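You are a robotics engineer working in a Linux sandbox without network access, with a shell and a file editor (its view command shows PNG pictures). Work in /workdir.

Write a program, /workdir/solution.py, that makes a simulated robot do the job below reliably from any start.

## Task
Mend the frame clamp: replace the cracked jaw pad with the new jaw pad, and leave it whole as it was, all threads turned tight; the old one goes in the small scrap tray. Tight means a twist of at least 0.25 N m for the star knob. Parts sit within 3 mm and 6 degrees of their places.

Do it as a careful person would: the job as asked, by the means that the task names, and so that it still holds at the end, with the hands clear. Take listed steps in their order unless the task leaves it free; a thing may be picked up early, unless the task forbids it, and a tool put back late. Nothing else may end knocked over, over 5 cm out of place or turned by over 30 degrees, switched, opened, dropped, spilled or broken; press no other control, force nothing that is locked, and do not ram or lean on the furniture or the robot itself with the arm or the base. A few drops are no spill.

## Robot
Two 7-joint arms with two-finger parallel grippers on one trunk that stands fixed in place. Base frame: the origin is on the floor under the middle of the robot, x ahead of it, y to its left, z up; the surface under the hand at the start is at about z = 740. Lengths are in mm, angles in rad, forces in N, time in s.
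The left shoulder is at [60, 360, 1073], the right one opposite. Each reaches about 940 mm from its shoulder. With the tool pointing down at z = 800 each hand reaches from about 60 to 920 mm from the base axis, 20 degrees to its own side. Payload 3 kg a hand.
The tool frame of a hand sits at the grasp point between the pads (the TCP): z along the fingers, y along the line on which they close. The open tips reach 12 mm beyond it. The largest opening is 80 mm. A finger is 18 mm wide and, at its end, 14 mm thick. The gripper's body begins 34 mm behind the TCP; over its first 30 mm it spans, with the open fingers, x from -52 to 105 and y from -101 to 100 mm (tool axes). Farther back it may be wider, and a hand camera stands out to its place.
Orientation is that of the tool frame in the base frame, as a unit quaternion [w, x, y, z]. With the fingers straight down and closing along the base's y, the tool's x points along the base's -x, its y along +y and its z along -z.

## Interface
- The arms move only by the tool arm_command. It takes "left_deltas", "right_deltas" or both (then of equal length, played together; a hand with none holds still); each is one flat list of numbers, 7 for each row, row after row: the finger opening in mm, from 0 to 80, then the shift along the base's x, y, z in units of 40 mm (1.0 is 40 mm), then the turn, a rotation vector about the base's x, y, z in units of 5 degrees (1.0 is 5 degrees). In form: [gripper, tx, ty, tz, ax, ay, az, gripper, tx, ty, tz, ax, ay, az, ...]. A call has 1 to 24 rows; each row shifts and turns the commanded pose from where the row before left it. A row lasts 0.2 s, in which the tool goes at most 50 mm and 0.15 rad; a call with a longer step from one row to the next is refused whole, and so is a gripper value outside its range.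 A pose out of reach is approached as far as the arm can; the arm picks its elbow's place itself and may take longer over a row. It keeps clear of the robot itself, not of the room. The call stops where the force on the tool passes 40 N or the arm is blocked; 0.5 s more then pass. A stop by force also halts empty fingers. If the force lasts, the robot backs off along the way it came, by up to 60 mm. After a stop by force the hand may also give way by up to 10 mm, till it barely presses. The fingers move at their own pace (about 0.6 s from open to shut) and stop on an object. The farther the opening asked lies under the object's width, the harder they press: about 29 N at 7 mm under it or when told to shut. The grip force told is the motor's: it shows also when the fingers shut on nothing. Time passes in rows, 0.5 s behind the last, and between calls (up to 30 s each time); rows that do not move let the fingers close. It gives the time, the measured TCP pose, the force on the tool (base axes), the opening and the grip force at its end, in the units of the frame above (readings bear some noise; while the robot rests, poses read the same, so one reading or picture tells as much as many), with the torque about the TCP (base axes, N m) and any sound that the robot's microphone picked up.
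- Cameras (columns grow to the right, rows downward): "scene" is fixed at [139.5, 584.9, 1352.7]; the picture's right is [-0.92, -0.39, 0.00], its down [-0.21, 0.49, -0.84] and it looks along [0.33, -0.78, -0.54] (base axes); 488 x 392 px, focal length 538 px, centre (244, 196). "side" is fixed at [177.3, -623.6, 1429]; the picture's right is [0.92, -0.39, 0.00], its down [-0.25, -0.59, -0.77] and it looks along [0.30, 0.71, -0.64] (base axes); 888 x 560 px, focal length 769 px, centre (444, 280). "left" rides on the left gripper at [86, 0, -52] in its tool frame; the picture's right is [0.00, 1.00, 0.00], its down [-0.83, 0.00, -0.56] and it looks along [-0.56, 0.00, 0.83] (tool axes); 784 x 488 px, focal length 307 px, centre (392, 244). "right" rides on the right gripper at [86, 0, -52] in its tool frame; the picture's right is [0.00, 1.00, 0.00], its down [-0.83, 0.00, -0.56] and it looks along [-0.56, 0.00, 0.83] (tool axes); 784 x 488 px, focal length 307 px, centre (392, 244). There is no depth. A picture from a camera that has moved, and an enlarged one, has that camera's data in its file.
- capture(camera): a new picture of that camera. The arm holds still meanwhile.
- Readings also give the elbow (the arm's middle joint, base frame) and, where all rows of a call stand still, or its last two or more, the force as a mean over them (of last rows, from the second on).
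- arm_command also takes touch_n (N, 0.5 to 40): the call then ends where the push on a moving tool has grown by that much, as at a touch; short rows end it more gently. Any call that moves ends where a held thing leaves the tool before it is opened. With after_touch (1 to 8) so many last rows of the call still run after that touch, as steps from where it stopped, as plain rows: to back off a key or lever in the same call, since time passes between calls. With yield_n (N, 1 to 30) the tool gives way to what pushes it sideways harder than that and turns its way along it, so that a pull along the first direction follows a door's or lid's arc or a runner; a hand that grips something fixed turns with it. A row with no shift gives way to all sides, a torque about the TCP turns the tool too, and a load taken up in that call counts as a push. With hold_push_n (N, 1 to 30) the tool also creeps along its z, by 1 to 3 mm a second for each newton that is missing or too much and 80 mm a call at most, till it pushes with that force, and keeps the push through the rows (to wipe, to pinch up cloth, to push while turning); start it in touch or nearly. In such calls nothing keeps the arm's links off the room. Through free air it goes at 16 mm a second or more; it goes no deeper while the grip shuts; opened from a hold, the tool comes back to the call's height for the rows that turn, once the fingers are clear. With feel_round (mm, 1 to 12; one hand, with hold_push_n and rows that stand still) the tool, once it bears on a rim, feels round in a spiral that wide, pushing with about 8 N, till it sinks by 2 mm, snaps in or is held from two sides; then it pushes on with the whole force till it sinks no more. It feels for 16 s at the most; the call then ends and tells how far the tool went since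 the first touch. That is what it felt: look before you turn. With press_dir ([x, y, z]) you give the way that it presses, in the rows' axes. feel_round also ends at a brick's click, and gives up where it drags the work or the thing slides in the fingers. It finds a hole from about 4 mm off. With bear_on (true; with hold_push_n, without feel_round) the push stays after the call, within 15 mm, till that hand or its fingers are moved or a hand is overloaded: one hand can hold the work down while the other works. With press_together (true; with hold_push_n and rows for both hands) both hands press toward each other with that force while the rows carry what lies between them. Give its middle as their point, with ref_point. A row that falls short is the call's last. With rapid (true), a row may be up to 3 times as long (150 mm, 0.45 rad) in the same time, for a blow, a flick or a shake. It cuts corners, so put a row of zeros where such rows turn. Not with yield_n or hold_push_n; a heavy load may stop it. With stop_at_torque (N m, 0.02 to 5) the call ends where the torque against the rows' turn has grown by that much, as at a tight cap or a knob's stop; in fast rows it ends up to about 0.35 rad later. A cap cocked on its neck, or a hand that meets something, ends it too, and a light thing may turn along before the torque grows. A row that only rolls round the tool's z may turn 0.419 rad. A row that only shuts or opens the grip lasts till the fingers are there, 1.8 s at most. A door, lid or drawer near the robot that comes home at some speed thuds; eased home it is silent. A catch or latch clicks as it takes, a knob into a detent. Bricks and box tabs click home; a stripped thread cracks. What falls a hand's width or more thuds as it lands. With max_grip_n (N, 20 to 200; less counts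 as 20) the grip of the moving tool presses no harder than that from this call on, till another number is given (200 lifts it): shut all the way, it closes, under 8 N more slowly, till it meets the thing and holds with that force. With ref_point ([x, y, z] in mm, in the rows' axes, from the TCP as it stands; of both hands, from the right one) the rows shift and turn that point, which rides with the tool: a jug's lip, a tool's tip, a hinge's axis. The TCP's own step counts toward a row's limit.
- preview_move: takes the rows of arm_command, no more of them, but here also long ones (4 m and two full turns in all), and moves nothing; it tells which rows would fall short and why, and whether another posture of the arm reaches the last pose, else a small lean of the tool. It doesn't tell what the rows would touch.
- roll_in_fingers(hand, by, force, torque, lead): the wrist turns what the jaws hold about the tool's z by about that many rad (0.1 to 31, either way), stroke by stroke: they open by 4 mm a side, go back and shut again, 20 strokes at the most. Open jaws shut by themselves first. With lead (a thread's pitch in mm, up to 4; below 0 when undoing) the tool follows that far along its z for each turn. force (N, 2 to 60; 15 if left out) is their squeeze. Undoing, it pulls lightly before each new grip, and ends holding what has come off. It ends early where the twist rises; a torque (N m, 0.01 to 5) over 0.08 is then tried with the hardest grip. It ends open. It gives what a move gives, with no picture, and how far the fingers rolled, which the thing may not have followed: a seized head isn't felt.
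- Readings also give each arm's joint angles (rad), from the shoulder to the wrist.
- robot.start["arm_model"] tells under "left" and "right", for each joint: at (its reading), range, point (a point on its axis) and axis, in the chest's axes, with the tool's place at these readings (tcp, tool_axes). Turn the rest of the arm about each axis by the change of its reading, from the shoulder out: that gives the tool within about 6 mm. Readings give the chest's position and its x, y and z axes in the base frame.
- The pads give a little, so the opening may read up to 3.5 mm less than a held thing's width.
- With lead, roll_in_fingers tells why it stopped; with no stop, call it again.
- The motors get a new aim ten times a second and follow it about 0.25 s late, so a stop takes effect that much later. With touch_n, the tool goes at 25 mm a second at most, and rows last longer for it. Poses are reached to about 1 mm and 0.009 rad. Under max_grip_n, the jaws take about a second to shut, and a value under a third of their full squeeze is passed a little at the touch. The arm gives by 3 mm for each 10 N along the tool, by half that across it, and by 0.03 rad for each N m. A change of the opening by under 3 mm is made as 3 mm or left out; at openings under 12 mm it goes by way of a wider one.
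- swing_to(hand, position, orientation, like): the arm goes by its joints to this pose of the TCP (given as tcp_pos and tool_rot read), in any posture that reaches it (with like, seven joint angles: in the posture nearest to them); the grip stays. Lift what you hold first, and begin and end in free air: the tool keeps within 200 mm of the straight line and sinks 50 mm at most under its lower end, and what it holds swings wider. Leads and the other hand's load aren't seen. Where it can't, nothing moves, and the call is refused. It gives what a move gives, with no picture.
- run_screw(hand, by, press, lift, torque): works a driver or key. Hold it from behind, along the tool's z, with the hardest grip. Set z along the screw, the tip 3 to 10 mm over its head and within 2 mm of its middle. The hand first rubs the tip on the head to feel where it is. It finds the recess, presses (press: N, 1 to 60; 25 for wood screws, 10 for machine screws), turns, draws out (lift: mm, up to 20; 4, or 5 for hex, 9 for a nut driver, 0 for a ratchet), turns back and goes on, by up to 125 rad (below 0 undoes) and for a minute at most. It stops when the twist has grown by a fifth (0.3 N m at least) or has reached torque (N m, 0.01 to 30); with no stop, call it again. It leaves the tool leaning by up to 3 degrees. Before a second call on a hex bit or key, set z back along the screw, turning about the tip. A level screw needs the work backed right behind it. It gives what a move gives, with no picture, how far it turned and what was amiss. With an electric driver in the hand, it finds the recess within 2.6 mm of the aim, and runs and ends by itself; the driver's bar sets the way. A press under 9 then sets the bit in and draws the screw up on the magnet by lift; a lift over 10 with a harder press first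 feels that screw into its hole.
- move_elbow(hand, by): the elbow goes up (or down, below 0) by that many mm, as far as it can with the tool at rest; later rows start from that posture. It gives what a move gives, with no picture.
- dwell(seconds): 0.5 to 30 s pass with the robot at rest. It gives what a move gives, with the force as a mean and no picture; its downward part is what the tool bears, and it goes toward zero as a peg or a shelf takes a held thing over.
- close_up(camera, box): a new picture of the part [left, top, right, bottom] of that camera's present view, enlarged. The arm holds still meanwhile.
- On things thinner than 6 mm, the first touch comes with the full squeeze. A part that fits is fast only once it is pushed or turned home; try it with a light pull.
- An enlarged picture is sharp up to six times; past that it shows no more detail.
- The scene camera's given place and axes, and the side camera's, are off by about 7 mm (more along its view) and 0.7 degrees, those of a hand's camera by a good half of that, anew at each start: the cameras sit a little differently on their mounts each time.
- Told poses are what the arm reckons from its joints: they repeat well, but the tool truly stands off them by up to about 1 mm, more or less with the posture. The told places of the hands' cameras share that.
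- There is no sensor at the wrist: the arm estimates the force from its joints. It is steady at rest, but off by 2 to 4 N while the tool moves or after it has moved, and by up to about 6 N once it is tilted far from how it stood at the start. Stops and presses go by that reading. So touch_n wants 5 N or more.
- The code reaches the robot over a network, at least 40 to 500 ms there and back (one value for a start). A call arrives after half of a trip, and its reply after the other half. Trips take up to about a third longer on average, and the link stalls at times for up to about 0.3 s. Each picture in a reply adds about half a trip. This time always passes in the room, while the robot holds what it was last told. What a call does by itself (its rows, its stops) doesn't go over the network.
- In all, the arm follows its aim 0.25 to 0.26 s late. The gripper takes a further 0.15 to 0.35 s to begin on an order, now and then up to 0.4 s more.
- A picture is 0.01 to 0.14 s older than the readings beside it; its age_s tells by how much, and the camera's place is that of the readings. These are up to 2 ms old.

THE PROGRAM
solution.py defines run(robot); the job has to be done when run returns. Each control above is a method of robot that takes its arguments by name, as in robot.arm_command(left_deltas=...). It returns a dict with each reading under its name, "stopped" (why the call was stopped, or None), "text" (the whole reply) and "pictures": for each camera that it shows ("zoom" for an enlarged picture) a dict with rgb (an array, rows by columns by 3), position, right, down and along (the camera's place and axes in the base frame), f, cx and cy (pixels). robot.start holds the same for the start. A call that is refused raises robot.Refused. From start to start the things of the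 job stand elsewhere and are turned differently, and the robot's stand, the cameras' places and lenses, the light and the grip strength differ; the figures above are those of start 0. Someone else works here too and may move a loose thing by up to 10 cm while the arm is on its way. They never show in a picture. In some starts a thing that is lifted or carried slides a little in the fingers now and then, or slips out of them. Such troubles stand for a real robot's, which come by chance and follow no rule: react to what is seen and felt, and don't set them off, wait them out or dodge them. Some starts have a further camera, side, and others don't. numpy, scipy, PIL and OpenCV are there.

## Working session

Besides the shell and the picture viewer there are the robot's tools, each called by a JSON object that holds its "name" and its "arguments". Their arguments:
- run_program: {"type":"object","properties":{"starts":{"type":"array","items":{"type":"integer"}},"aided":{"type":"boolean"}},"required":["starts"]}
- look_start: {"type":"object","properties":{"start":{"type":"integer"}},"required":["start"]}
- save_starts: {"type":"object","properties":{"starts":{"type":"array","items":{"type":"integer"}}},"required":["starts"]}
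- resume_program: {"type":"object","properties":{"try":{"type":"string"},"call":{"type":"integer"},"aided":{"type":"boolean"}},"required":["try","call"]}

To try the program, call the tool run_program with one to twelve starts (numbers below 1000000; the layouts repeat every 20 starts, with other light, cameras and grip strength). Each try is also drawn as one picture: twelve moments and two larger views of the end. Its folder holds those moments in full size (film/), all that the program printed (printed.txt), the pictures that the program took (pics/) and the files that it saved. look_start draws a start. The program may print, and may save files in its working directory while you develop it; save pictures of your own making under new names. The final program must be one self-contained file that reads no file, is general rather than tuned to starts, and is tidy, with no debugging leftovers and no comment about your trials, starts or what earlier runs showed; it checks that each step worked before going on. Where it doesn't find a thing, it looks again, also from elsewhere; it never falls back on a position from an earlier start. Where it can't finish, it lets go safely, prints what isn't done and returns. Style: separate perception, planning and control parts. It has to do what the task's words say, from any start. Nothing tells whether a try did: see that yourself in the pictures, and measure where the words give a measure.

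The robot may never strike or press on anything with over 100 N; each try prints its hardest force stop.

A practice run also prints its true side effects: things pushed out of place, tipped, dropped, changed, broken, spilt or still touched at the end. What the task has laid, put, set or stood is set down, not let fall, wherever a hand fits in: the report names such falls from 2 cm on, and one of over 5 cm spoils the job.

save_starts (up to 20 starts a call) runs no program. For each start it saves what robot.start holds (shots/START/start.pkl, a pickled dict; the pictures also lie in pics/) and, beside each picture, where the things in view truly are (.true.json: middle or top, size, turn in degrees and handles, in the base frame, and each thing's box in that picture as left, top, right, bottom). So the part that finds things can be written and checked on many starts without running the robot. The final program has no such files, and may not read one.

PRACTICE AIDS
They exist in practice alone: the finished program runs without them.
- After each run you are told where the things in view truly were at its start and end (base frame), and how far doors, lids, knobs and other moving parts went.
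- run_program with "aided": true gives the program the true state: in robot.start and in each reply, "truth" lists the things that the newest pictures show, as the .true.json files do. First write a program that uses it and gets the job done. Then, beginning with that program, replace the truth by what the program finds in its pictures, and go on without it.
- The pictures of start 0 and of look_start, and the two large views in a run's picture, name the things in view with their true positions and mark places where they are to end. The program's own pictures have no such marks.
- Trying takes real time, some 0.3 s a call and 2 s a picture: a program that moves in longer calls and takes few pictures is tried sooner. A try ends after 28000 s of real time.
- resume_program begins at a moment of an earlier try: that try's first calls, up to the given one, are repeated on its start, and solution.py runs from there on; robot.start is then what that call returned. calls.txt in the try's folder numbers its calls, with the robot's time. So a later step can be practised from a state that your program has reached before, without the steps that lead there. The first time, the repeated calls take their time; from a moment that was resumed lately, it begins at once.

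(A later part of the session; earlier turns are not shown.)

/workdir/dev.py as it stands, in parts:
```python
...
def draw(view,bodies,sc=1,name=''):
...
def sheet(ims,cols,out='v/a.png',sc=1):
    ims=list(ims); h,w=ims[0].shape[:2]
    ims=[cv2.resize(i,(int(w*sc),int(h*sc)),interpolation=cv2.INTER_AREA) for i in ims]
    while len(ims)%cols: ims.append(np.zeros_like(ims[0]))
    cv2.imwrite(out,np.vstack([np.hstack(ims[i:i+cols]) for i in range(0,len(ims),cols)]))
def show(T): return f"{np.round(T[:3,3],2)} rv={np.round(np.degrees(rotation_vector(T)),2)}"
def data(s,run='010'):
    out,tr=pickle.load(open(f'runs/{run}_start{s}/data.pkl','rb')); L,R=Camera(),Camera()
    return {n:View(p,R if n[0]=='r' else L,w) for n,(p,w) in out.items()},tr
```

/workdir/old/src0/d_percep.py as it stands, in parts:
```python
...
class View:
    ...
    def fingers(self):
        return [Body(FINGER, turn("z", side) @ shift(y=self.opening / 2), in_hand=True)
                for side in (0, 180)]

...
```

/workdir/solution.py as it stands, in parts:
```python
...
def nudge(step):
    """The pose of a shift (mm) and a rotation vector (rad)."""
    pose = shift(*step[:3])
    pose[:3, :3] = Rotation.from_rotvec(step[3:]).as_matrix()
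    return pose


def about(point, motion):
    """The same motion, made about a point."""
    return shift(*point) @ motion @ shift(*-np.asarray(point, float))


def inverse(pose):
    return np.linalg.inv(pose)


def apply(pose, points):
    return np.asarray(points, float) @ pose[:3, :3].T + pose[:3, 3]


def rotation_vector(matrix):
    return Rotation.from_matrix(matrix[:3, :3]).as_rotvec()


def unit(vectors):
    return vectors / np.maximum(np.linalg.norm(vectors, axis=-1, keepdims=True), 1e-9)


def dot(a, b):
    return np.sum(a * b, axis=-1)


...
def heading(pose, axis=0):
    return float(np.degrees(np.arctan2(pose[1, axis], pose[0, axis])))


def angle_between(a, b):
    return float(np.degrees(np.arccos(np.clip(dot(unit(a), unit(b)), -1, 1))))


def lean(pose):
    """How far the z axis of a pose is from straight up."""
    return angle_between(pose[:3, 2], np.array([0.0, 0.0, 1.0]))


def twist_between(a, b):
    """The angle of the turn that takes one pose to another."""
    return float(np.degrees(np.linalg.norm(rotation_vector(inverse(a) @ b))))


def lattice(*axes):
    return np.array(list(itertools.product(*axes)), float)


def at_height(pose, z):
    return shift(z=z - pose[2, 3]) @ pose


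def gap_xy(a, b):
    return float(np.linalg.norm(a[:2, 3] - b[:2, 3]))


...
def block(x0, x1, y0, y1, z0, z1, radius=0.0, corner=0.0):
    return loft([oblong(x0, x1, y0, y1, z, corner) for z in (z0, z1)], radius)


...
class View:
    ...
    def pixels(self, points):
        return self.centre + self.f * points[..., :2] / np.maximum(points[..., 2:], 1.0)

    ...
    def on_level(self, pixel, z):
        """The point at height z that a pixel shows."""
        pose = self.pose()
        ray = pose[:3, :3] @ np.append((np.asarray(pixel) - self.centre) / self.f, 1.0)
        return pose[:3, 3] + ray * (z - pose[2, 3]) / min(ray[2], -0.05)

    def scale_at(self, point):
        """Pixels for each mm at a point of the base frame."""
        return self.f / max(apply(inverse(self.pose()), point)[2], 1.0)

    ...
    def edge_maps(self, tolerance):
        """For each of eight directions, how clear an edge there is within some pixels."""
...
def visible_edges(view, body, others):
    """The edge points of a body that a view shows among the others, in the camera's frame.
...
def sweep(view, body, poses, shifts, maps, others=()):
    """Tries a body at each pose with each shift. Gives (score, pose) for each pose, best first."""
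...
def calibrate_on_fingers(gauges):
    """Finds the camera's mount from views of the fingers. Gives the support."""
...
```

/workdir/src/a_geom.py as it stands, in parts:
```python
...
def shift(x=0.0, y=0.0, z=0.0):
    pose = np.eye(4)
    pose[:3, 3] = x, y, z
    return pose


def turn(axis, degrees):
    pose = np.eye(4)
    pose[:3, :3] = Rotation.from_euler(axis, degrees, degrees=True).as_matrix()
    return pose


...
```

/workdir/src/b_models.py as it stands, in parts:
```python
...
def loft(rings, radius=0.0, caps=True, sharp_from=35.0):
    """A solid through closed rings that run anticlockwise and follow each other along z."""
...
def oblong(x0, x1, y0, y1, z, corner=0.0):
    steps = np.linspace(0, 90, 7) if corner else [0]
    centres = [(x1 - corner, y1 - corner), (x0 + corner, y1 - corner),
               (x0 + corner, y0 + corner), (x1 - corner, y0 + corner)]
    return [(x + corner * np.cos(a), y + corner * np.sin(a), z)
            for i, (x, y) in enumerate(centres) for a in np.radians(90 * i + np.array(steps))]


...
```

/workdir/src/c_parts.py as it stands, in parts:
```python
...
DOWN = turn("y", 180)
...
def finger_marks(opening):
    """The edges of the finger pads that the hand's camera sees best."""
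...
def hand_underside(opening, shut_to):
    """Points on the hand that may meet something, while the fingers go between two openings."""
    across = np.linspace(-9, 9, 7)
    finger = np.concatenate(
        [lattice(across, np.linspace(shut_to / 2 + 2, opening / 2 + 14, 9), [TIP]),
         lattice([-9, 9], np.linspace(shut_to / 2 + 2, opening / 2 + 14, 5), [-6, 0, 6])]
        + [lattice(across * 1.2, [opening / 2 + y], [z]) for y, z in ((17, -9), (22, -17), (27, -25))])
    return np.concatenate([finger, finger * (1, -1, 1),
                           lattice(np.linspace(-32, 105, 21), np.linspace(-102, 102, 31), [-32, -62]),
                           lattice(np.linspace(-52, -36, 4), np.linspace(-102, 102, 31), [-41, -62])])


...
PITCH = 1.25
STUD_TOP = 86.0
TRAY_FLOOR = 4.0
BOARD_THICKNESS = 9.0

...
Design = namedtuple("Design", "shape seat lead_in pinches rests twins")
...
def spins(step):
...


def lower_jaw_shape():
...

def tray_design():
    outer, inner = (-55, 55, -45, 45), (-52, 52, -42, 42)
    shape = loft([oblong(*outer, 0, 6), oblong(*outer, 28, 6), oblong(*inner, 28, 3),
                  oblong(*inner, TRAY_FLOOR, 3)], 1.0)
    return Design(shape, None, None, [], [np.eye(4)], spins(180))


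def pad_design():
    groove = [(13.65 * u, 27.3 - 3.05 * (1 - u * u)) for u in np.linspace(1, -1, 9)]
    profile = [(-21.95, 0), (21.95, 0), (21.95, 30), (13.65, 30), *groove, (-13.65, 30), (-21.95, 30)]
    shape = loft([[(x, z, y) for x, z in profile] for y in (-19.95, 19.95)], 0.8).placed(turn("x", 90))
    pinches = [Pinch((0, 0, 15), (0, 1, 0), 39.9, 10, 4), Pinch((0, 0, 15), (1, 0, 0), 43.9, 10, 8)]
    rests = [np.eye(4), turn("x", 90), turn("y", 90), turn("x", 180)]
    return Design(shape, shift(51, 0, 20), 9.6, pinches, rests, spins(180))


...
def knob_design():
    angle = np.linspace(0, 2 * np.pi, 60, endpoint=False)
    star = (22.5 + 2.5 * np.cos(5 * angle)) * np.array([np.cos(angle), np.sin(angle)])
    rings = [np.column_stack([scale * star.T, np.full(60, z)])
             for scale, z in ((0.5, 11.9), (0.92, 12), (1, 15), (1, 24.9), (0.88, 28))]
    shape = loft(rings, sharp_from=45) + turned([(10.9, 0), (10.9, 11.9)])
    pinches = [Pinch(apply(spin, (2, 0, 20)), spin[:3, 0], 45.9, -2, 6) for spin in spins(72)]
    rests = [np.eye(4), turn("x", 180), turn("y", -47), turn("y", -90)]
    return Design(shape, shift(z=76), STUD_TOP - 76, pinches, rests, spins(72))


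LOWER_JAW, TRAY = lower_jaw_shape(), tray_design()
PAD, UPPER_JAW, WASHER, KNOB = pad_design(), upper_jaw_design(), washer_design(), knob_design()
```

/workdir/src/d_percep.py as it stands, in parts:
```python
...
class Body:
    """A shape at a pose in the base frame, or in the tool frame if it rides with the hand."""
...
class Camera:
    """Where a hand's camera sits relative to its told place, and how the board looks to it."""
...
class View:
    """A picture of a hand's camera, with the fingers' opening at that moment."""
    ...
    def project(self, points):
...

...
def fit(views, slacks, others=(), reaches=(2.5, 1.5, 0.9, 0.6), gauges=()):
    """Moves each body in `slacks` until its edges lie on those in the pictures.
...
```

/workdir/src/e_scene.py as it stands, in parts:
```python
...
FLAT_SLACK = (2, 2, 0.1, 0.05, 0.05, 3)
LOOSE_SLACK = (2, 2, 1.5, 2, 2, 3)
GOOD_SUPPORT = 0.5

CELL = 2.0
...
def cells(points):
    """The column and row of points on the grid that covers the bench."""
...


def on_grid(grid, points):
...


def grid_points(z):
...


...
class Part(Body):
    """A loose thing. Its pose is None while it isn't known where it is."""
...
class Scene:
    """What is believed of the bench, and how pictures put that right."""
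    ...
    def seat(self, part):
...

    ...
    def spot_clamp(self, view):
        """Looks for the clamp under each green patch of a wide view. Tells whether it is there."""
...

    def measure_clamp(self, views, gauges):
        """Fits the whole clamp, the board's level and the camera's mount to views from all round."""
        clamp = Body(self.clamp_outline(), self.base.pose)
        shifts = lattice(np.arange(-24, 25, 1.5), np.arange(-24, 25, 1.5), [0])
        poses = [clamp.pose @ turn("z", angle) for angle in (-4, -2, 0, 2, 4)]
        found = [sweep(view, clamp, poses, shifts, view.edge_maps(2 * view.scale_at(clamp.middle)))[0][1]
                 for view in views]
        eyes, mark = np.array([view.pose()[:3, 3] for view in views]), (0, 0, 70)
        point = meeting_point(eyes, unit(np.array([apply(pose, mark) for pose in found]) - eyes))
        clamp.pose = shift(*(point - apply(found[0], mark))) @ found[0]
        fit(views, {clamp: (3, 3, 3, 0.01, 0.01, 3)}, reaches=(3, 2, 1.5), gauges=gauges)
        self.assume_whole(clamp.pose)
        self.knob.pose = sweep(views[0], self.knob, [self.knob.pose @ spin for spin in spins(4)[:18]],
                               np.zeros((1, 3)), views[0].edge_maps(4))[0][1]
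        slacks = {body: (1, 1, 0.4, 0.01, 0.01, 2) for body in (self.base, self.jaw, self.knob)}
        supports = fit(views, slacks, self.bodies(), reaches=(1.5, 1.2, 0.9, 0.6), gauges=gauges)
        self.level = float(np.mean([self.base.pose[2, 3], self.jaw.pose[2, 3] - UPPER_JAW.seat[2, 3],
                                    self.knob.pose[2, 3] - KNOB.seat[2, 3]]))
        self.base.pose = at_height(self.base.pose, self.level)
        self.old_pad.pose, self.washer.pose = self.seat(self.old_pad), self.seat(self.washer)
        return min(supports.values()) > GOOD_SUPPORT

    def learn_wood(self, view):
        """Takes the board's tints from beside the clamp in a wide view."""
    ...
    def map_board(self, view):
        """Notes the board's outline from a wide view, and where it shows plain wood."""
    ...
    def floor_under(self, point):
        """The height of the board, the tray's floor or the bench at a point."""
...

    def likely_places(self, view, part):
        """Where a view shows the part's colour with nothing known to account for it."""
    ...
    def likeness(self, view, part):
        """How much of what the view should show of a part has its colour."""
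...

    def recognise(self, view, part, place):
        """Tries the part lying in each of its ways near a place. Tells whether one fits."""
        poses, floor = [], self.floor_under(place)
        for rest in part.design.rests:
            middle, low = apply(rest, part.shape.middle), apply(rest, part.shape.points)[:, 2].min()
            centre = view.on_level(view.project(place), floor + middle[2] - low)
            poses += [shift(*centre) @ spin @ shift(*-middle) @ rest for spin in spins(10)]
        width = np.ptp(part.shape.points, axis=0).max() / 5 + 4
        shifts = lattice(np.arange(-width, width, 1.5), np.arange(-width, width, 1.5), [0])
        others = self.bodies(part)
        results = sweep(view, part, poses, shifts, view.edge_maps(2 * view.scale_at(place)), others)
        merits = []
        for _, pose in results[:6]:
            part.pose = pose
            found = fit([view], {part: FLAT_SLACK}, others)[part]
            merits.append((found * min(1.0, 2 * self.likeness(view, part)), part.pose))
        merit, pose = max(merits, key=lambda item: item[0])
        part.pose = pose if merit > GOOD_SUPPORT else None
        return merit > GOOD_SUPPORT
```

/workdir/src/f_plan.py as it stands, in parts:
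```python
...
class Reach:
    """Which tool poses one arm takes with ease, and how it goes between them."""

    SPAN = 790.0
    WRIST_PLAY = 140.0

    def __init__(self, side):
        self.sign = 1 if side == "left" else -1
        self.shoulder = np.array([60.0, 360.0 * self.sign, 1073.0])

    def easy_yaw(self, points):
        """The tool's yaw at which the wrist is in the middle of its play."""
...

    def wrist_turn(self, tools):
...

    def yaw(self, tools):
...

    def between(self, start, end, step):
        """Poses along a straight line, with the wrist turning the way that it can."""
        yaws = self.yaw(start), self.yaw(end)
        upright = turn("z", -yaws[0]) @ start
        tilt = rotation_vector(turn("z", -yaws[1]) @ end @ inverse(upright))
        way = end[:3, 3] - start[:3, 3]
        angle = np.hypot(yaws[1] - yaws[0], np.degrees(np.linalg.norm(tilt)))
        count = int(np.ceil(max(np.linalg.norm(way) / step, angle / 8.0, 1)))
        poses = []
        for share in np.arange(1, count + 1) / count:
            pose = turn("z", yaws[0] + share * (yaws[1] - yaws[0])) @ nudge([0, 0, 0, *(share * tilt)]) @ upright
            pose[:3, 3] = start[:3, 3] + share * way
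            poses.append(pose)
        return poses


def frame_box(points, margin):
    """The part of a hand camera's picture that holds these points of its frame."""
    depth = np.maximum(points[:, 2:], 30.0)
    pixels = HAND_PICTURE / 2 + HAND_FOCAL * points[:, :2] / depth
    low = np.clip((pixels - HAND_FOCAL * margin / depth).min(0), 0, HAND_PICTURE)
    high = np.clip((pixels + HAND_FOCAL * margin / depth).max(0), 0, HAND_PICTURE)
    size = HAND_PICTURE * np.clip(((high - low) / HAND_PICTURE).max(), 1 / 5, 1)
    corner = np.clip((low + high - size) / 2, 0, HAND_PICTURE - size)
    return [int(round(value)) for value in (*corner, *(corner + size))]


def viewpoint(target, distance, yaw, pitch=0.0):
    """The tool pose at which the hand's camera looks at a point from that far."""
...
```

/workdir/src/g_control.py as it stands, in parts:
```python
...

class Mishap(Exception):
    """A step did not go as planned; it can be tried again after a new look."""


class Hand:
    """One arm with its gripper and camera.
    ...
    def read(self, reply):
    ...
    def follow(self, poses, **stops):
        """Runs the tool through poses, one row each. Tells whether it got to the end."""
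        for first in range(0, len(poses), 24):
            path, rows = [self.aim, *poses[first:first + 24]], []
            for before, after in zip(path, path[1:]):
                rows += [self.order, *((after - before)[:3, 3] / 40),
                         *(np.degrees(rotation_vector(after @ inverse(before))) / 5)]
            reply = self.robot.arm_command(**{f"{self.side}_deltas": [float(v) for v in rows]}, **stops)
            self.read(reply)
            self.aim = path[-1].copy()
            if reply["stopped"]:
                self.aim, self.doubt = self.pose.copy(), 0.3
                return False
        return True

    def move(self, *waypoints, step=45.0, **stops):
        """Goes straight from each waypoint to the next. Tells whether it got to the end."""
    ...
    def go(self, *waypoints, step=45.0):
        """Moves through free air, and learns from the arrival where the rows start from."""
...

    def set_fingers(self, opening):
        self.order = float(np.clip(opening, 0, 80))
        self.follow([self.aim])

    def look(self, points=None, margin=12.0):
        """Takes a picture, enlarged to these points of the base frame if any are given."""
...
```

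View /workdir/v/a.png

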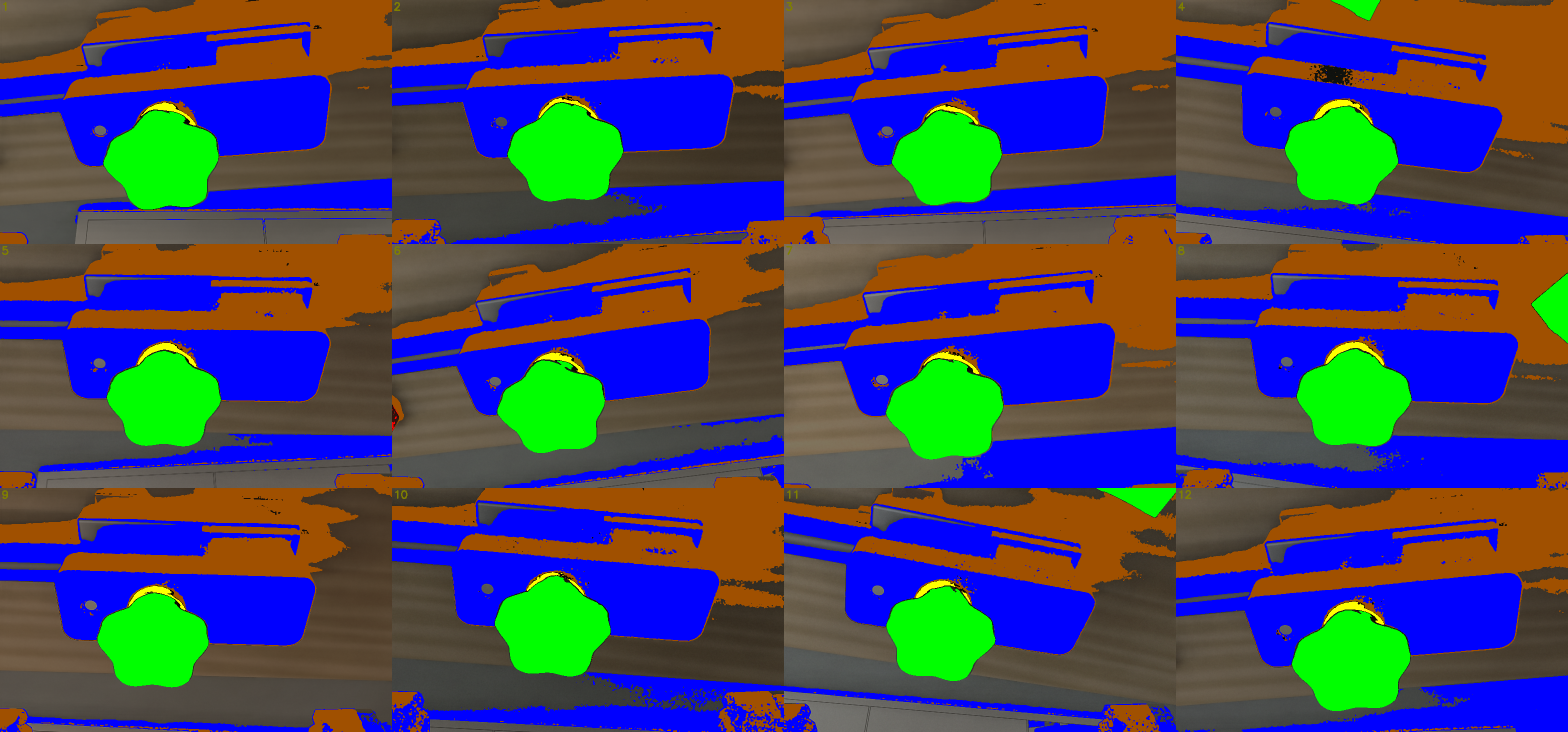

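View /workdir/v/b.png

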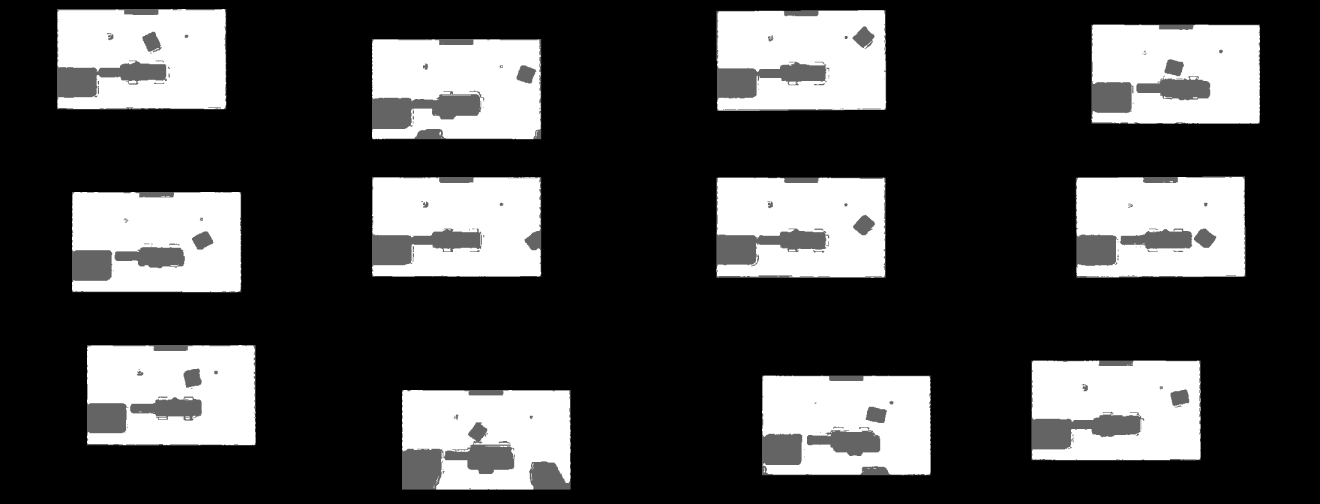

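```bash
cd /workdir; cat > t3.py <<'E'
from dev import *
p=pickle.load(open('runs/007_start0/tray.pkl','rb')); cam=Camera(); cam.correction=pickle.load(open('P2.pkl','rb'))[1]
v=View(p,cam,55); b=Body(TRAY.shape,shift(520,-235,749)@turn('z',90))
print(fit([v],{b:FLAT_SLACK}),show(b.pose))
a=draw(v,[b],4)[380:1180,1080:2100]; c=draw(v,[],4)[380:1180,1080:2100]
V,tr=data(4); v=V['survey']; P,v.camera.correction,_=pickle.load(open(f'runs/010_start4/fit.pkl','rb'))
b=Body(TRAY.shape,shift(570,-85,749)@turn('z',90)); print(fit([v],{b:FLAT_SLACK}),show(b.pose))
d=draw(v,[b],8)[1630:2430,2000:3020]; e=draw(v,[],8)[1630:2430,2000:3020]
sheet([a,c,d,e],2,sc=0.7)
E
python3 t3.py
```

```text
{<dev.Body object at 0x7f2c80d19590>: np.float64(0.5940121466022277)} [ 519.95 -234.59  749.02] rv=[-0.   -0.   89.95]
{<dev.Body object at 0x7f2c81573bf0>: np.float64(0.5769619229536032)} [569.85 -83.38 749.03] rv=[-2.000e-02  1.000e-02  9.002e+01]
```

View /workdir/v/a.png

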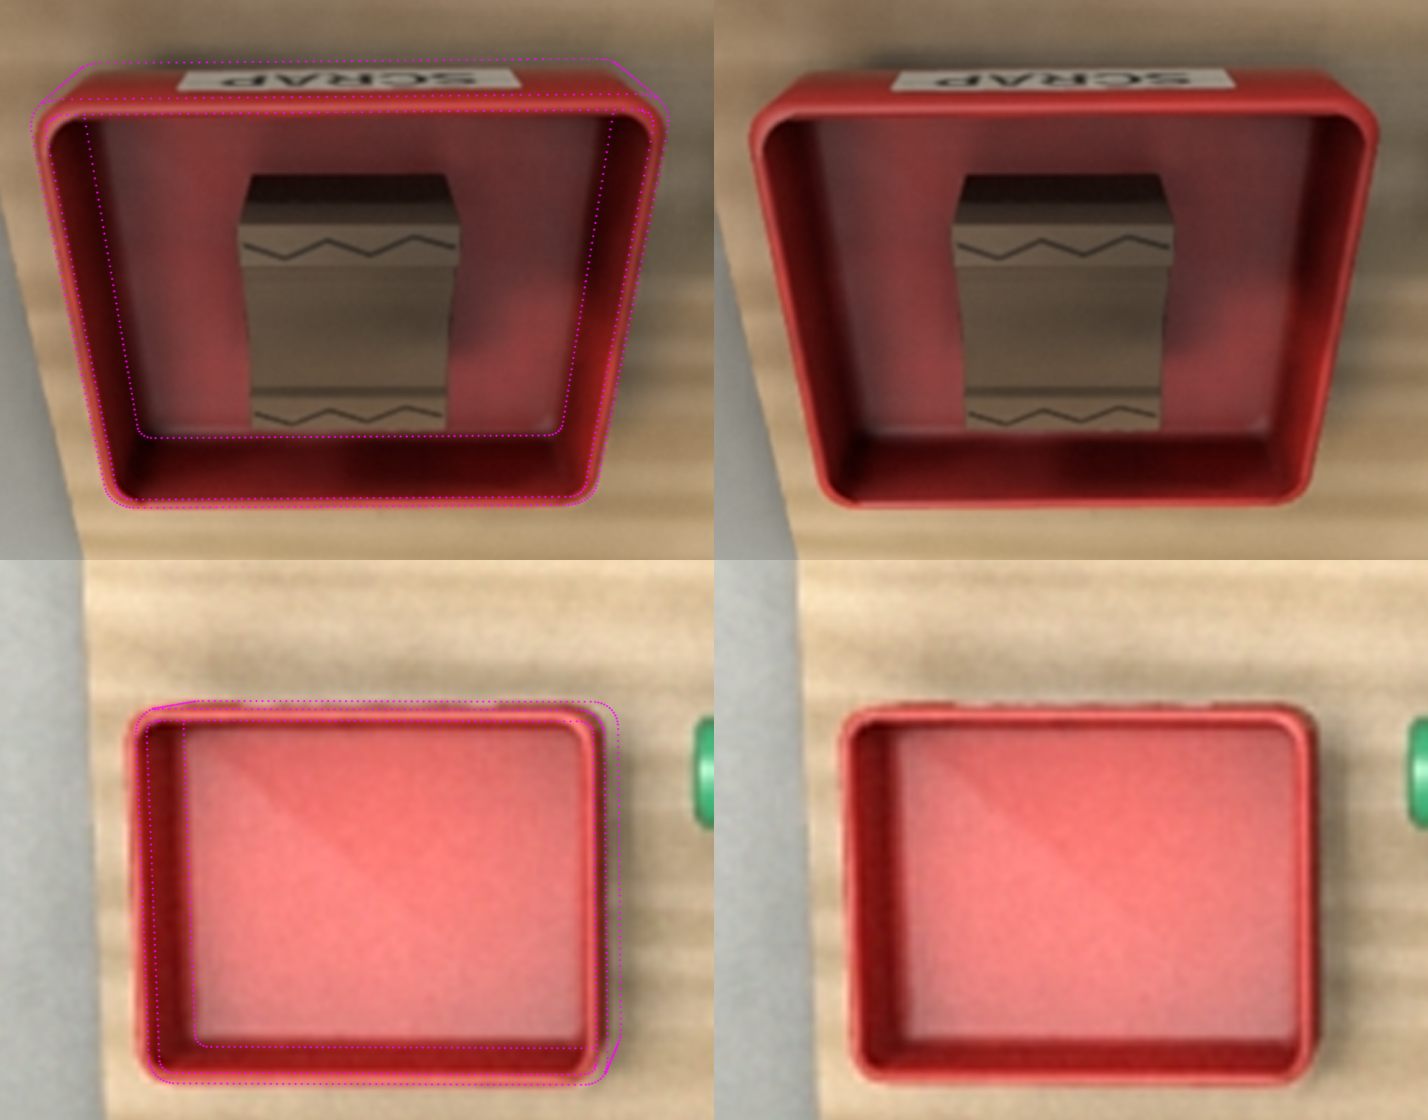

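```bash
cd /workdir; cat > t3.py <<'E'
from dev import *
p=pickle.load(open('runs/007_start0/tray.pkl','rb')); cam=Camera(); cam.correction=pickle.load(open('P2.pkl','rb'))[1]
VS=[(View(p,cam,55),shift(520,-235,749)@turn('z',90))]*3
for s in (1,2,4,8,9,11):
    V,tr=data(s); v=V['survey']; P,v.camera.correction,_=pickle.load(open(f'runs/010_start{s}/fit.pkl','rb'))
    VS.append((v,shift(*tr['small scrap tray']['centre'][:2],749)@turn('z',90)))
def sh(q):
    o=lambda i,z:oblong(-q['l']+i,q['l']-i,-q['w']+i,q['w']-i,z,max(q['c']-i,2))
    return loft([o(q['t'],0),o(0,q['h']),o(q['i'],q['h']),o(q['f'],4)],q['r'])
def sc(q):
    S=sh(q); r=[]
    for v,P in VS:
        b=Body(S,P); r.append(fit([v],{b:FLAT_SLACK},reaches=(2.5,1.2,.8))[b])
    return np.mean(r),r
q=dict(l=55,w=45,c=8,t=3,h=28,i=3,f=4,r=1.2); best=sc(q)
for step in (1,.5):
  for rep in range(2):
    for k in 'tfcilwhr':
        for d in (step,-step):
            n={**q,k:q[k]+d*(0.5 if k=='r' else 1)}; x=sc(n)
            if x[0]>best[0]: q,best=n,x; break
  print(q,np.round(best[1],2))
E
python3 t3.py
```

```text
{'l': 55, 'w': 44, 'c': 10, 't': 2, 'h': 28, 'i': 2, 'f': 3, 'r': 1.7} [0.62 0.62 0.62 0.73 0.75 0.81 0.64 0.7  0.77]
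{'l': 55, 'w': 44, 'c': 10.5, 't': 2, 'h': 28, 'i': 2, 'f': 3, 'r': 1.7} [0.64 0.64 0.64 0.72 0.75 0.8  0.63 0.69 0.79]
```

```bash
cd /workdir; python3 - <<'E'
s=open('src/c_parts.py').read()
a=s.index('def tray_design'); b=s.index('def pad_design')
s=s[:a]+'''def tray_design():
    rings = [oblong(-55 + inset, 55 - inset, -44.3 + inset, 44.3 - inset, z, 10 - inset)
             for inset, z in ((2, 0), (0, 28), (2.2, 28), (3.3, TRAY_FLOOR))]
    return Design(loft(rings, 1.7), None, None, [], [np.eye(4)], spins(180))


'''+s[b:]
s=s.replace('''                           lattice(np.linspace(-32, 105, 21), np.linspace(-102, 102, 31), [-32, -62]),
                           lattice(np.linspace(-52, -36, 4), np.linspace(-102, 102, 31), [-41, -62])])''','''                           lattice(np.linspace(-32, 32, 11), np.linspace(-102, 102, 31), [-32, -62]),
                           lattice(np.linspace(38, 105, 11), np.linspace(-30, 30, 10), [-32, -62]),
                           lattice(np.linspace(-52, -38, 3), np.linspace(-70, 70, 21), [-41, -62])])''')
s=s.replace("45.9, -2, 6)","45.9, -2, 10)")
s=s.replace("LOWER_JAW, TRAY = lower_jaw_shape(), tray_design()","LOWER_JAW, CRADLE, TRAY = lower_jaw_shape(), block(-56, 85, -33, 33, 0, 9), tray_design()")
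s=s.replace("STUD_TOP = 86.0\n","STUD_TOP = 86.0\nTHREAD_LENGTH = 7.5\n")
open('src/c_parts.py','w').write(s)

s=open('src/e_scene.py').read()
a=s.index('    def recognise'); 
s=s[:a]+'''    def recognise(self, view, part, place):
        """Tries the part lying in each of its ways near a place. Tells whether one fits."""
        width = np.ptp(part.shape.points, axis=0).max() / 5 + 4
        shifts = lattice(np.arange(-width, width, 1.5), np.arange(-width, width, 1.5), [0])
        maps, others = view.edge_maps(2 * view.scale_at(place)), self.bodies(part)
        best, chosen = 0.0, None
        for rest in part.design.rests:
            middle, low = apply(rest, part.shape.middle), apply(rest, part.shape.points)[:, 2].min()
            centre = view.on_level(view.project(place), self.floor_under(place) + middle[2] - low)
            poses = [shift(*centre) @ spin @ shift(*-middle) @ rest for spin in spins(10)]
            for _, pose in sweep(view, part, poses, shifts, maps, others)[:3]:
                part.pose = pose
                found = fit([view], {part: FLAT_SLACK}, others)[part]
                evidence = (found - 0.35) * visible_edges(view, part, others)[2].sum()
                if evidence > best and found > GOOD_SUPPORT and self.likeness(view, part) > GOOD_LIKENESS:
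                    best, chosen = evidence, part.pose
        part.pose = chosen
        return chosen is not None

    def confirm(self, view, part, slack=FLAT_SLACK):
        """Fits a part that should be about where it is believed to be. Tells whether it is."""
        believed, others = part.pose, self.bodies(part)
        found = fit([view], {part: slack}, others)[part]
        if found < SURE_SUPPORT:
            first = part.pose
            poses = [about(apply(believed, part.shape.middle), turn("z", angle)) @ believed
                     for angle in (0, -5, 5, -10, 10)]
            shifts = lattice(np.arange(-9, 10), np.arange(-9, 10), [0])
            part.pose = sweep(view, part, poses, shifts, view.edge_maps(1.5 * view.scale_at(part.middle)),
                              others)[0][1]
            again = fit([view], {part: slack}, others)[part]
            found, part.pose = max((found, first), (again, part.pose), key=lambda item: item[0])
        if found < GOOD_SUPPORT or self.likeness(view, part) < GOOD_LIKENESS:
            part.pose = None
        return part.pose is not None

    def refit_clamp(self, view):
        """Follows the small play of the lower jaw in its cradle; what sits on it goes along."""
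        before = self.base.pose
        riders = [part for part in self.parts if self.is_seated(part) or part is self.knob and self.on_stud()]
        found = fit([view], {self.base: BASE_SLACK}, self.bodies(), reaches=(1.8, 1.2, 0.8, 0.6))[self.base]
        if found < 0.4:
            self.base.pose = before
        for part in riders:
            part.pose = self.base.pose @ inverse(before) @ part.pose
        return found

    def fit_held(self, view, part, pinch):
        """Fits a part between the fingers, where it may have slid or swung. Gives its pose, or None."""
        squeeze = min(1.0, view.opening / pinch.width) if part.design is PAD else 1.0
        scale = np.eye(4)
        scale[:3, :3] += (squeeze - 1) * np.outer(pinch.axis, pinch.axis)
        held = Body(part.shape.placed(about(pinch.middle, scale)), part.pose, True)
        found = fit([view], {held: HELD_SLACK})[held]
        if found < SURE_SUPPORT:
            first = held.pose
            poses = [turn("y", angle) @ part.pose for angle in np.arange(-30, 31, 3)]
            shifts = lattice(np.arange(-14, 15), [0], np.arange(-14, 15))
            results = [(found, first)]
            for _, pose in sweep(view, held, poses, shifts, view.edge_maps(1.2 * view.scale_at(held.middle, True)))[:3]:
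                held.pose = pose
                results.append((fit([view], {held: HELD_SLACK})[held], held.pose))
            found, held.pose = max(results, key=lambda item: item[0])
        return held.pose if found > GOOD_SUPPORT else None

    def lies_free(self, part):
        return part.pose is not None and not part.in_hand

    def is_seated(self, part):
        if not self.lies_free(part):
            return False
        off = inverse(self.seat(part)) @ part.pose
        miss = apply(off, part.shape.middle) - part.shape.middle
        twist = min(twist_between(off, twin) for twin in part.design.twins)
        if part is self.washer:
            twist = min(lean(off), 180 - lean(off))
        return np.hypot(*miss[:2]) < 2.5 and abs(miss[2]) < 2.2 and twist < 4.5

    def knob_rise(self):
        return self.knob.pose[2, 3] - self.seat(self.knob)[2, 3]

    def on_stud(self):
        return (self.lies_free(self.knob) and gap_xy(self.knob.pose, self.base.pose) < 4
                and -5 < self.knob_rise() < THREAD_LENGTH + 2 and lean(self.knob.pose) < 8)

    def on_clamp(self, part):
        if not self.lies_free(part):
            return False
        x, y, z = apply(inverse(self.base.pose), part.points).T
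        return bool(np.any((x > -50) & (x < 78) & (abs(y) < 23) & (z > 18)))

    def is_scrapped(self):
        pad = self.old_pad
        return (self.lies_free(pad) and self.tray.pose is not None
                and np.all(np.abs(apply(inverse(self.tray.pose), pad.points)[:, :2]) < (56, 46))
                and pad.points[:, 2].min() < self.tray.pose[2, 3] + TRAY_FLOOR + 4)


'''
s=s.replace("GOOD_SUPPORT = 0.5\n","BASE_SLACK = (0.5, 0.5, 0.05, 0.02, 0.02, 0.5)\nHELD_SLACK = (3, 0.5, 3, 1, 8, 1.5)\nGOOD_SUPPORT, SURE_SUPPORT, GOOD_LIKENESS = 0.45, 0.68, 0.25\n")
s=s.replace("LOOSE_SLACK = (2, 2, 1.5, 2, 2, 3)","LOOSE_SLACK = (2, 2, 0.5, 2, 2, 3)")
open('src/e_scene.py','w').write(s)

s=open('src/f_plan.py').read()
s=s.replace('''    def between(self''','''    def strain(self, tools):
        """How awkward each tool pose is; infinite if the arm can't take it."""
        span = np.linalg.norm(tools[..., :3, 3] - 210 * tools[..., :3, 2] - self.shoulder, axis=-1)
        tilt = np.degrees(np.arccos(np.clip(-tools[..., 2, 2], -1, 1)))
        wrist = np.abs(self.wrist_turn(tools))
        return np.where((span < self.SPAN) & (wrist < self.WRIST_PLAY) & (tilt < 52),
                        (wrist / 100) ** 2 + tilt / 8, np.inf)

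    def between(self''')
s=s.replace("SPAN = 790.0","SPAN = 797.0")
s=s.replace('''def frame_box''','''class Relief:
    """How high things stand on the bench. Whatever is well off the board counts as tall."""

    def __init__(self, scene, without=None):
        x, y, _ = np.moveaxis(grid_points(0), 2, 0)
        beside = np.maximum(y - y[scene.board].max(), y[scene.board].min() - y) - 60
        behind = 3 * (x - x[scene.board].max() - 25)
        heights = np.where(scene.board, scene.level, scene.level - BOARD_THICKNESS)
        heights = (heights + np.maximum(np.clip(beside, 0, 120), np.clip(behind, 0, 280))).astype(np.float32)
        bodies = [Body(CRADLE, scene.base.pose)] + [b for b in scene.bodies(without) if not b.in_hand]
        triangles = np.concatenate([apply(body.pose, body.shape.triangles) for body in bodies])
        tops = triangles[:, :, 2].max(1)
        things = np.zeros_like(heights)
        for index in np.argsort(tops):
            cv2.fillConvexPoly(things, cells(triangles[index]), float(tops[index]))
        self.taken = things > 0
        self.heights = cv2.dilate(np.maximum(heights, things), np.ones((3, 3), np.uint8))
        self.level = scene.level

    def clearance(self, tool, points):
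        placed = apply(tool, points)
        return float(np.min(placed[:, 2] - on_grid(self.heights, placed)))

    def route(self, reach, start, end, points):
        """Waypoints on which these points of the tool pass over all things, also over moved ones."""
        height = -np.inf
        for tool in reach.between(start, end, 8.0):
            room = min(self.clearance(tool, points), apply(tool, points)[:, 2].min() - self.level - 30)
            if room < 9:
                height = max(height, tool[2, 3] + 9 - room)
        raised = [at_height(pose, height) for pose in (start, end) if pose[2, 3] < height]
        return raised + [end]


Grip = namedtuple("Grip", "tool pinch opening cost")
Goals = namedtuple("Goals", "kind poses costs")


def pinch_pose(part, pinch, side, tilt=0.0):
    """The tool pose that takes a part by a pinch, from as nearly above as can be."""
    across = side * part.pose[:3, :3] @ np.asarray(pinch.axis, float)
    along = unit(across[2] * across - (0, 0, 1))
    tool = shift(*apply(part.pose, pinch.middle))
    tool[:3, :3] = np.column_stack([np.cross(across, along), across, along])
    return tool @ turn("y", tilt) @ shift(z=-pinch.rise)


def possible_grips(part, reach, relief):
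    for pinch, (room, squeeze_cost) in itertools.product(part.design.pinches, ((16, 0), (7, 2))):
        if abs(part.pose[2, :3] @ pinch.axis) > 0.75:
            continue
        points = hand_underside(pinch.width + room, pinch.width)
        for side, tilt in itertools.product((1, -1), (0, 10, -10, 20, -20, 32, -32, 45, -45)):
            tool = pinch_pose(part, pinch, side, tilt)
            cost = float(reach.strain(tool)) + squeeze_cost
            lift = max(0.0, 1.0 - relief.clearance(tool, points)) if np.isfinite(cost) else np.inf
            if lift <= pinch.spare:
                yield Grip(shift(z=lift) @ tool, pinch, pinch.width + room, cost + lift / 8)


def plan_put(hold, pinch, start, goals, reach, relief):
    """The easiest way to bring a part, held at `hold` in the tool frame, to one of its goals."""
    tools = goals.poses @ inverse(hold)
    costs = goals.costs + reach.strain(tools) + np.abs(reach.yaw(tools) - reach.yaw(start)) / 200
    for room in (12, 6):
        points = hand_underside(pinch.width + room, pinch.width)
        for index in np.argsort(costs)[:150]:
            if np.isfinite(costs[index]) and relief.clearance(tools[index], points) > -0.8:
                return Grip(tools[index], pinch, pinch.width + room, costs[index] + (12 - room) / 6)
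    return None


def plan_take(part, goals, start, reach, relief, failures):
    """The grip with which a part is best taken and brought to one of its goals, or None."""
    def effort(grip):
        again = sum(gap_xy(grip.tool, tool) < 10 and twist_between(grip.tool, tool) < 8 for tool in failures)
        return grip.cost + 1.5 * again + abs(reach.yaw(grip.tool) - reach.yaw(start)) / 400

    best, chosen = np.inf, None
    for grip in sorted(possible_grips(part, reach, relief), key=effort):
        if effort(grip) >= best:
            break
        put = plan_put(inverse(grip.tool) @ part.pose, grip.pinch, grip.tool, goals, reach, relief)
        if put is not None and effort(grip) + put.cost < best:
            best, chosen = effort(grip) + put.cost, grip
    return chosen


def seat_goals(scene, part):
    if part is scene.knob:
        poses = [scene.seat(part) @ shift(z=THREAD_LENGTH) @ spin for spin in spins(12)]
    else:
        poses = [scene.seat(part) @ twin for twin in part.design.twins]
    return Goals("seat", np.array(poses), np.zeros(len(poses)))


def resting(part, orientation):
    """A part's pose in some orientation, with its middle over the origin and its foot at zero."""
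    pose = shift(*-apply(orientation, part.shape.middle)) @ orientation
    return shift(z=-apply(pose, part.shape.points)[:, 2].min()) @ pose


def tray_goals(scene, part):
    poses, costs = [], []
    for rest, spin in itertools.product(part.design.rests, spins(15)):
        pose = resting(part, spin @ rest)
        room = np.array([49.0, 38.0]) - np.abs(apply(pose, part.shape.points)[:, :2]).max(0)
        for place in lattice([-1, 0, 1], [-1, 0, 1]) * np.clip(room - 6, 0, None):
            poses.append(scene.tray.pose @ shift(*place, TRAY_FLOOR) @ pose)
            costs.append(np.linalg.norm(place) / 15)
    return Goals("tray", np.array(poses), np.array(costs))


def parking_goals(scene, part, relief):
    """Upright places on plain board, clear of all things and near the clamp."""
    def distances(mask):
        return CELL * cv2.distanceTransform(mask.astype(np.uint8), cv2.DIST_L2, 5)

    free = (distances(scene.bare) > 10) & (distances(~relief.taken) > 30)
    stud = scene.base.pose[:3, 3]
    places = stud + lattice(np.arange(-190, 31, 20), np.arange(-260, 261, 20), [0])
    flips = [np.eye(4), turn("x", 180)] if part is scene.washer else [np.eye(4)]
    poses, costs = [], []
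    for spin, flip in itertools.product(spins(15), flips):
        pose = resting(part, spin @ flip)
        fits = on_grid(free, places[:, None] + apply(pose, part.shape.points[::5])).all(1)
        poses += [shift(*place) @ pose for place in places[fits]]
        costs += [np.linalg.norm(place - stud) / 100 for place in places[fits]]
    return Goals("board", np.array(poses).reshape(-1, 4, 4), np.array(costs))


def next_errand(scene):
    """The part to be dealt with next and where it is to go, or None when all are in place."""
    order = [scene.new_pad, scene.jaw, scene.washer, scene.knob]
    done = list(itertools.takewhile(scene.is_seated, order[:3]))
    if len(done) == 3 and scene.on_stud():
        done.append(scene.knob)
    in_the_way = sorted((part for part in scene.parts if part not in done and scene.on_clamp(part)),
                        key=lambda part: -part.points[:, 2].min())
    open_jobs = [part for part in [scene.old_pad][scene.is_scrapped():] + order[len(done):]]
    queue = [part for part in scene.parts if part.in_hand] + in_the_way + open_jobs
    if not queue:
        return None
    part = queue[0]
    if part is scene.old_pad:
        return part, "tray"
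    return part, "seat" if part is order[len(done):][0] and in_the_way in ([], [part]) else "board"


def frame_box''')
s+='''def helix(start, axis_point, degrees, lead, step):
    """Poses that roll the tool about an upright axis, rising by `lead` for each turn."""
    count = max(1, int(np.ceil(abs(degrees) / step)))
    return [shift(z=lead * angle / 360) @ about(axis_point, turn("z", angle)) @ start
            for angle in degrees * np.arange(1, count + 1) / count]


def knob_grip(knob, reach, way):
    """The grip on the knob from which the wrist can turn farthest that way (1 undoes)."""
    tools = [pinch_pose(knob, pinch, side) for pinch in KNOB.pinches for side in (1, -1)]
    index = min((i for i, tool in enumerate(tools) if abs(reach.wrist_turn(tool)) < reach.WRIST_PLAY),
                key=lambda i: way * reach.wrist_turn(tools[i]))
    return Grip(tools[index], KNOB.pinches[index // 2], 66.0, 0.0)


'''
open('src/f_plan.py','w').write(s)

s=open('src/g_control.py').read()
s=s.replace('''    def set_fingers(self, opening):''','''    def lower(self, tool, slow_from, beyond=6.0):
        """Feels its way down to a pose and a little past it. Gives how far above it the tool ended."""
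        near = shift(z=min(slow_from, self.aim[2, 3] - tool[2, 3])) @ tool
        self.follow(self.reach.between(self.aim, near, 5.0)
                    + self.reach.between(near, shift(z=-beyond) @ tool, 1.8), touch_n=TOUCH)
        return self.pose[2, 3] - tool[2, 3]

    def set_fingers(self, opening):''')
s=s.replace('''class Mishap''','''TOUCH = 7.0


class Mishap''')
open('src/g_control.py','w').write(s)
E
cat > src/h_job.py <<'E'
# =============================================================== the job

HOVER = 65.0
HIGH = 1090.0
TIGHTENING_TORQUE = 0.45
MAX_STEPS, MAX_MISHAPS = 70, 14


class Stuck(Exception):
    """The job can't be finished."""


class Job:
    """Deals with one part after another, each time going by what was last seen."""

    def __init__(self, robot):
        self.hands = [Hand(robot, side) for side in ("left", "right")]
        self.hand = self.hands[0]
        self.scene = Scene()
        self.held = self.pinch = self.hold_error = None
        self.failed_grips = []
        self.must_regrip = self.tight = False

    def run(self):
        self.get_bearings()
        mishaps = 0
        for _ in range(MAX_STEPS):
            try:
                if not self.step():
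                    return
            except Mishap as mishap:
                print(f"Trying again: {mishap}.")
                mishaps += 1
                if mishaps > MAX_MISHAPS:
                    raise Stuck(str(mishap)) from mishap
                self.recover()
        raise Stuck("it took too many steps")

    def step(self):
        """Does what the state of the bench calls for next. Tells whether there was anything."""
        scene = self.scene
        missing = [part for part in (*scene.parts, scene.tray) if part.pose is None]
        errand = next_errand(scene)
        if self.held is not None:
            self.put(*errand)
        elif missing:
            self.search(missing[0])
        elif errand is None and self.tight:
            return False
        elif errand is None:
            self.tighten()
        elif errand[0] is scene.knob and scene.on_stud():
            self.unscrew()
        else:
            self.take(*errand)
        return True

    def recover(self):
        """Gets the hand free and up, so that the next step can start afresh."""
        hand = self.hand
        if self.held is not None and not self.is_holding():
            self.forget_load()
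        if self.held is None:
            hand.set_fingers(max(hand.order, hand.opening + 10))
        if hand.aim[2, 3] < self.scene.level + 160:
            hand.move(shift(z=40) @ hand.aim, step=10)

    # ---- getting about

    def stow(self, hand):
        hand.go(at_height(hand.aim, max(hand.aim[2, 3], HIGH)), shift(400, 500 * hand.reach.sign, HIGH) @ DOWN)

    def use(self, hand):
        if hand is not self.hand:
            self.stow(self.hand)
            self.hand = hand
        if not hand.calibrated:
            self.go_high(self.overview())
            self.calibrate()
            self.scene.learn_wood(hand.look())

    def overview(self, forward=0.0, sideways=0.0):
        """A high pose from which the camera looks nearly straight down on the board."""
        base = self.scene.base.pose
        x, y = (580.0, 20.0) if base is None else base[:2, 3] + (20, 0)
        return shift(x + forward, y + sideways, HIGH) @ turn("y", 28) @ DOWN

    def go_high(self, tool):
        self.hand.go(at_height(self.hand.aim, max(self.hand.aim[2, 3], HIGH)), tool)

    def travel(self, tool):
        hand = self.hand
        points = hand_underside(max(hand.order, hand.opening), hand.opening)
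        if self.held is not None:
            points = np.concatenate([points, self.held.points[::3]])
        hand.go(*Relief(self.scene).route(hand.reach, hand.aim, tool, points))

    # ---- finding things

    def calibrate(self):
        hand = self.hand
        for openings in ((70, 24), (60, 34)):
            gauges = []
            for opening in openings:
                hand.set_fingers(opening)
                gauges.append(hand.look(apply(hand.pose, finger_marks(opening).points), 18))
            hand.set_fingers(80)
            if calibrate_on_fingers(gauges) > SURE_SUPPORT:
                hand.calibrated = True
                return gauges
        raise Stuck(f"the {hand.side} camera does not show its fingers clearly")

    def get_bearings(self):
        """Calibrates the working hand's camera, measures the clamp and maps the board."""
        hand, scene = self.hand, self.scene
        self.stow(self.hands[1])
        self.go_high(self.overview())
        gauges = self.calibrate()
        for forward, sideways in ((0, 0), (-100, -150), (-100, 180), (100, -100), (100, 150)):
            scene.base.pose = None
            self.go_high(self.overview(forward, sideways))
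            if not scene.spot_clamp(hand.look()):
                continue
            self.go_high(self.overview())
            wide, views = hand.look(), []
            for angle in (80, 0, -80):
                target = apply(scene.base.pose, (10, 0, 56))
                tool = viewpoint(target, 200, hand.reach.easy_yaw(target) + angle)
                hand.go(*([] if views else [at_height(tool, HIGH)]), tool)
                views.append(hand.look(apply(scene.base.pose, lattice([-50, 78], [-25, 25], [10, 104])), 10))
            if scene.measure_clamp(views, gauges):
                scene.learn_wood(wide)
                scene.map_board(wide)
                return
        raise Stuck("the clamp was not found")

    def look_for(self, part, wide):
        """Enlarges each place of a wide view that may be the part. Tells whether it was found."""
        size = np.ptp(part.shape.points, axis=0).max()
        return any(self.scene.recognise(self.hand.look(place[None], 0.7 * size + 15), part, place)
                   for place in self.scene.likely_places(wide, part)[:4])

    def search(self, part):
        self.use(self.hands[0])
        self.hand.order = 80.0
        for forward, sideways in ((0, 0), (60, 130), (60, -130), (-120, 150), (-120, -150)):
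            self.go_high(self.overview(forward, sideways))
            if self.look_for(part, self.hand.look()):
                return
        raise Stuck(f"the {part.name} was not found")

    def inspect(self, part, slack=FLAT_SLACK):
        """Looks at a part from where the hand is. Tells whether it is where it was believed to be."""
        scene = self.scene
        if scene.on_clamp(part):
            view = self.hand.look(np.concatenate([part.points, self.clamp_corners()]), 6)
            scene.refit_clamp(view)
        else:
            view = self.hand.look(part.points, 20)
        return scene.confirm(view, part, slack)

    def clamp_corners(self):
        return apply(self.scene.base.pose, lattice([-49, 78], [-25, 25], [10, 60]))

    # ---- taking and putting

    def choices(self, part, kind, relief):
        """The goals of a part, then those to fall back on."""
        scene = self.scene
        if kind == "seat":
            yield seat_goals(scene, part)
        if kind == "tray" and scene.tray.pose is not None:
            yield tray_goals(scene, part)
        yield parking_goals(scene, part, relief)

    def choose_grip(self, part, kind):
        relief = Relief(self.scene, part)
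        for goals in self.choices(part, kind, relief):
            for hand in self.hands:
                grip = plan_take(part, goals, hand.aim, hand.reach, relief, self.failed_grips)
                if grip is not None:
                    return hand, grip
        raise Stuck(f"no hand can take the {part.name} where it lies")

    def take(self, part, kind):
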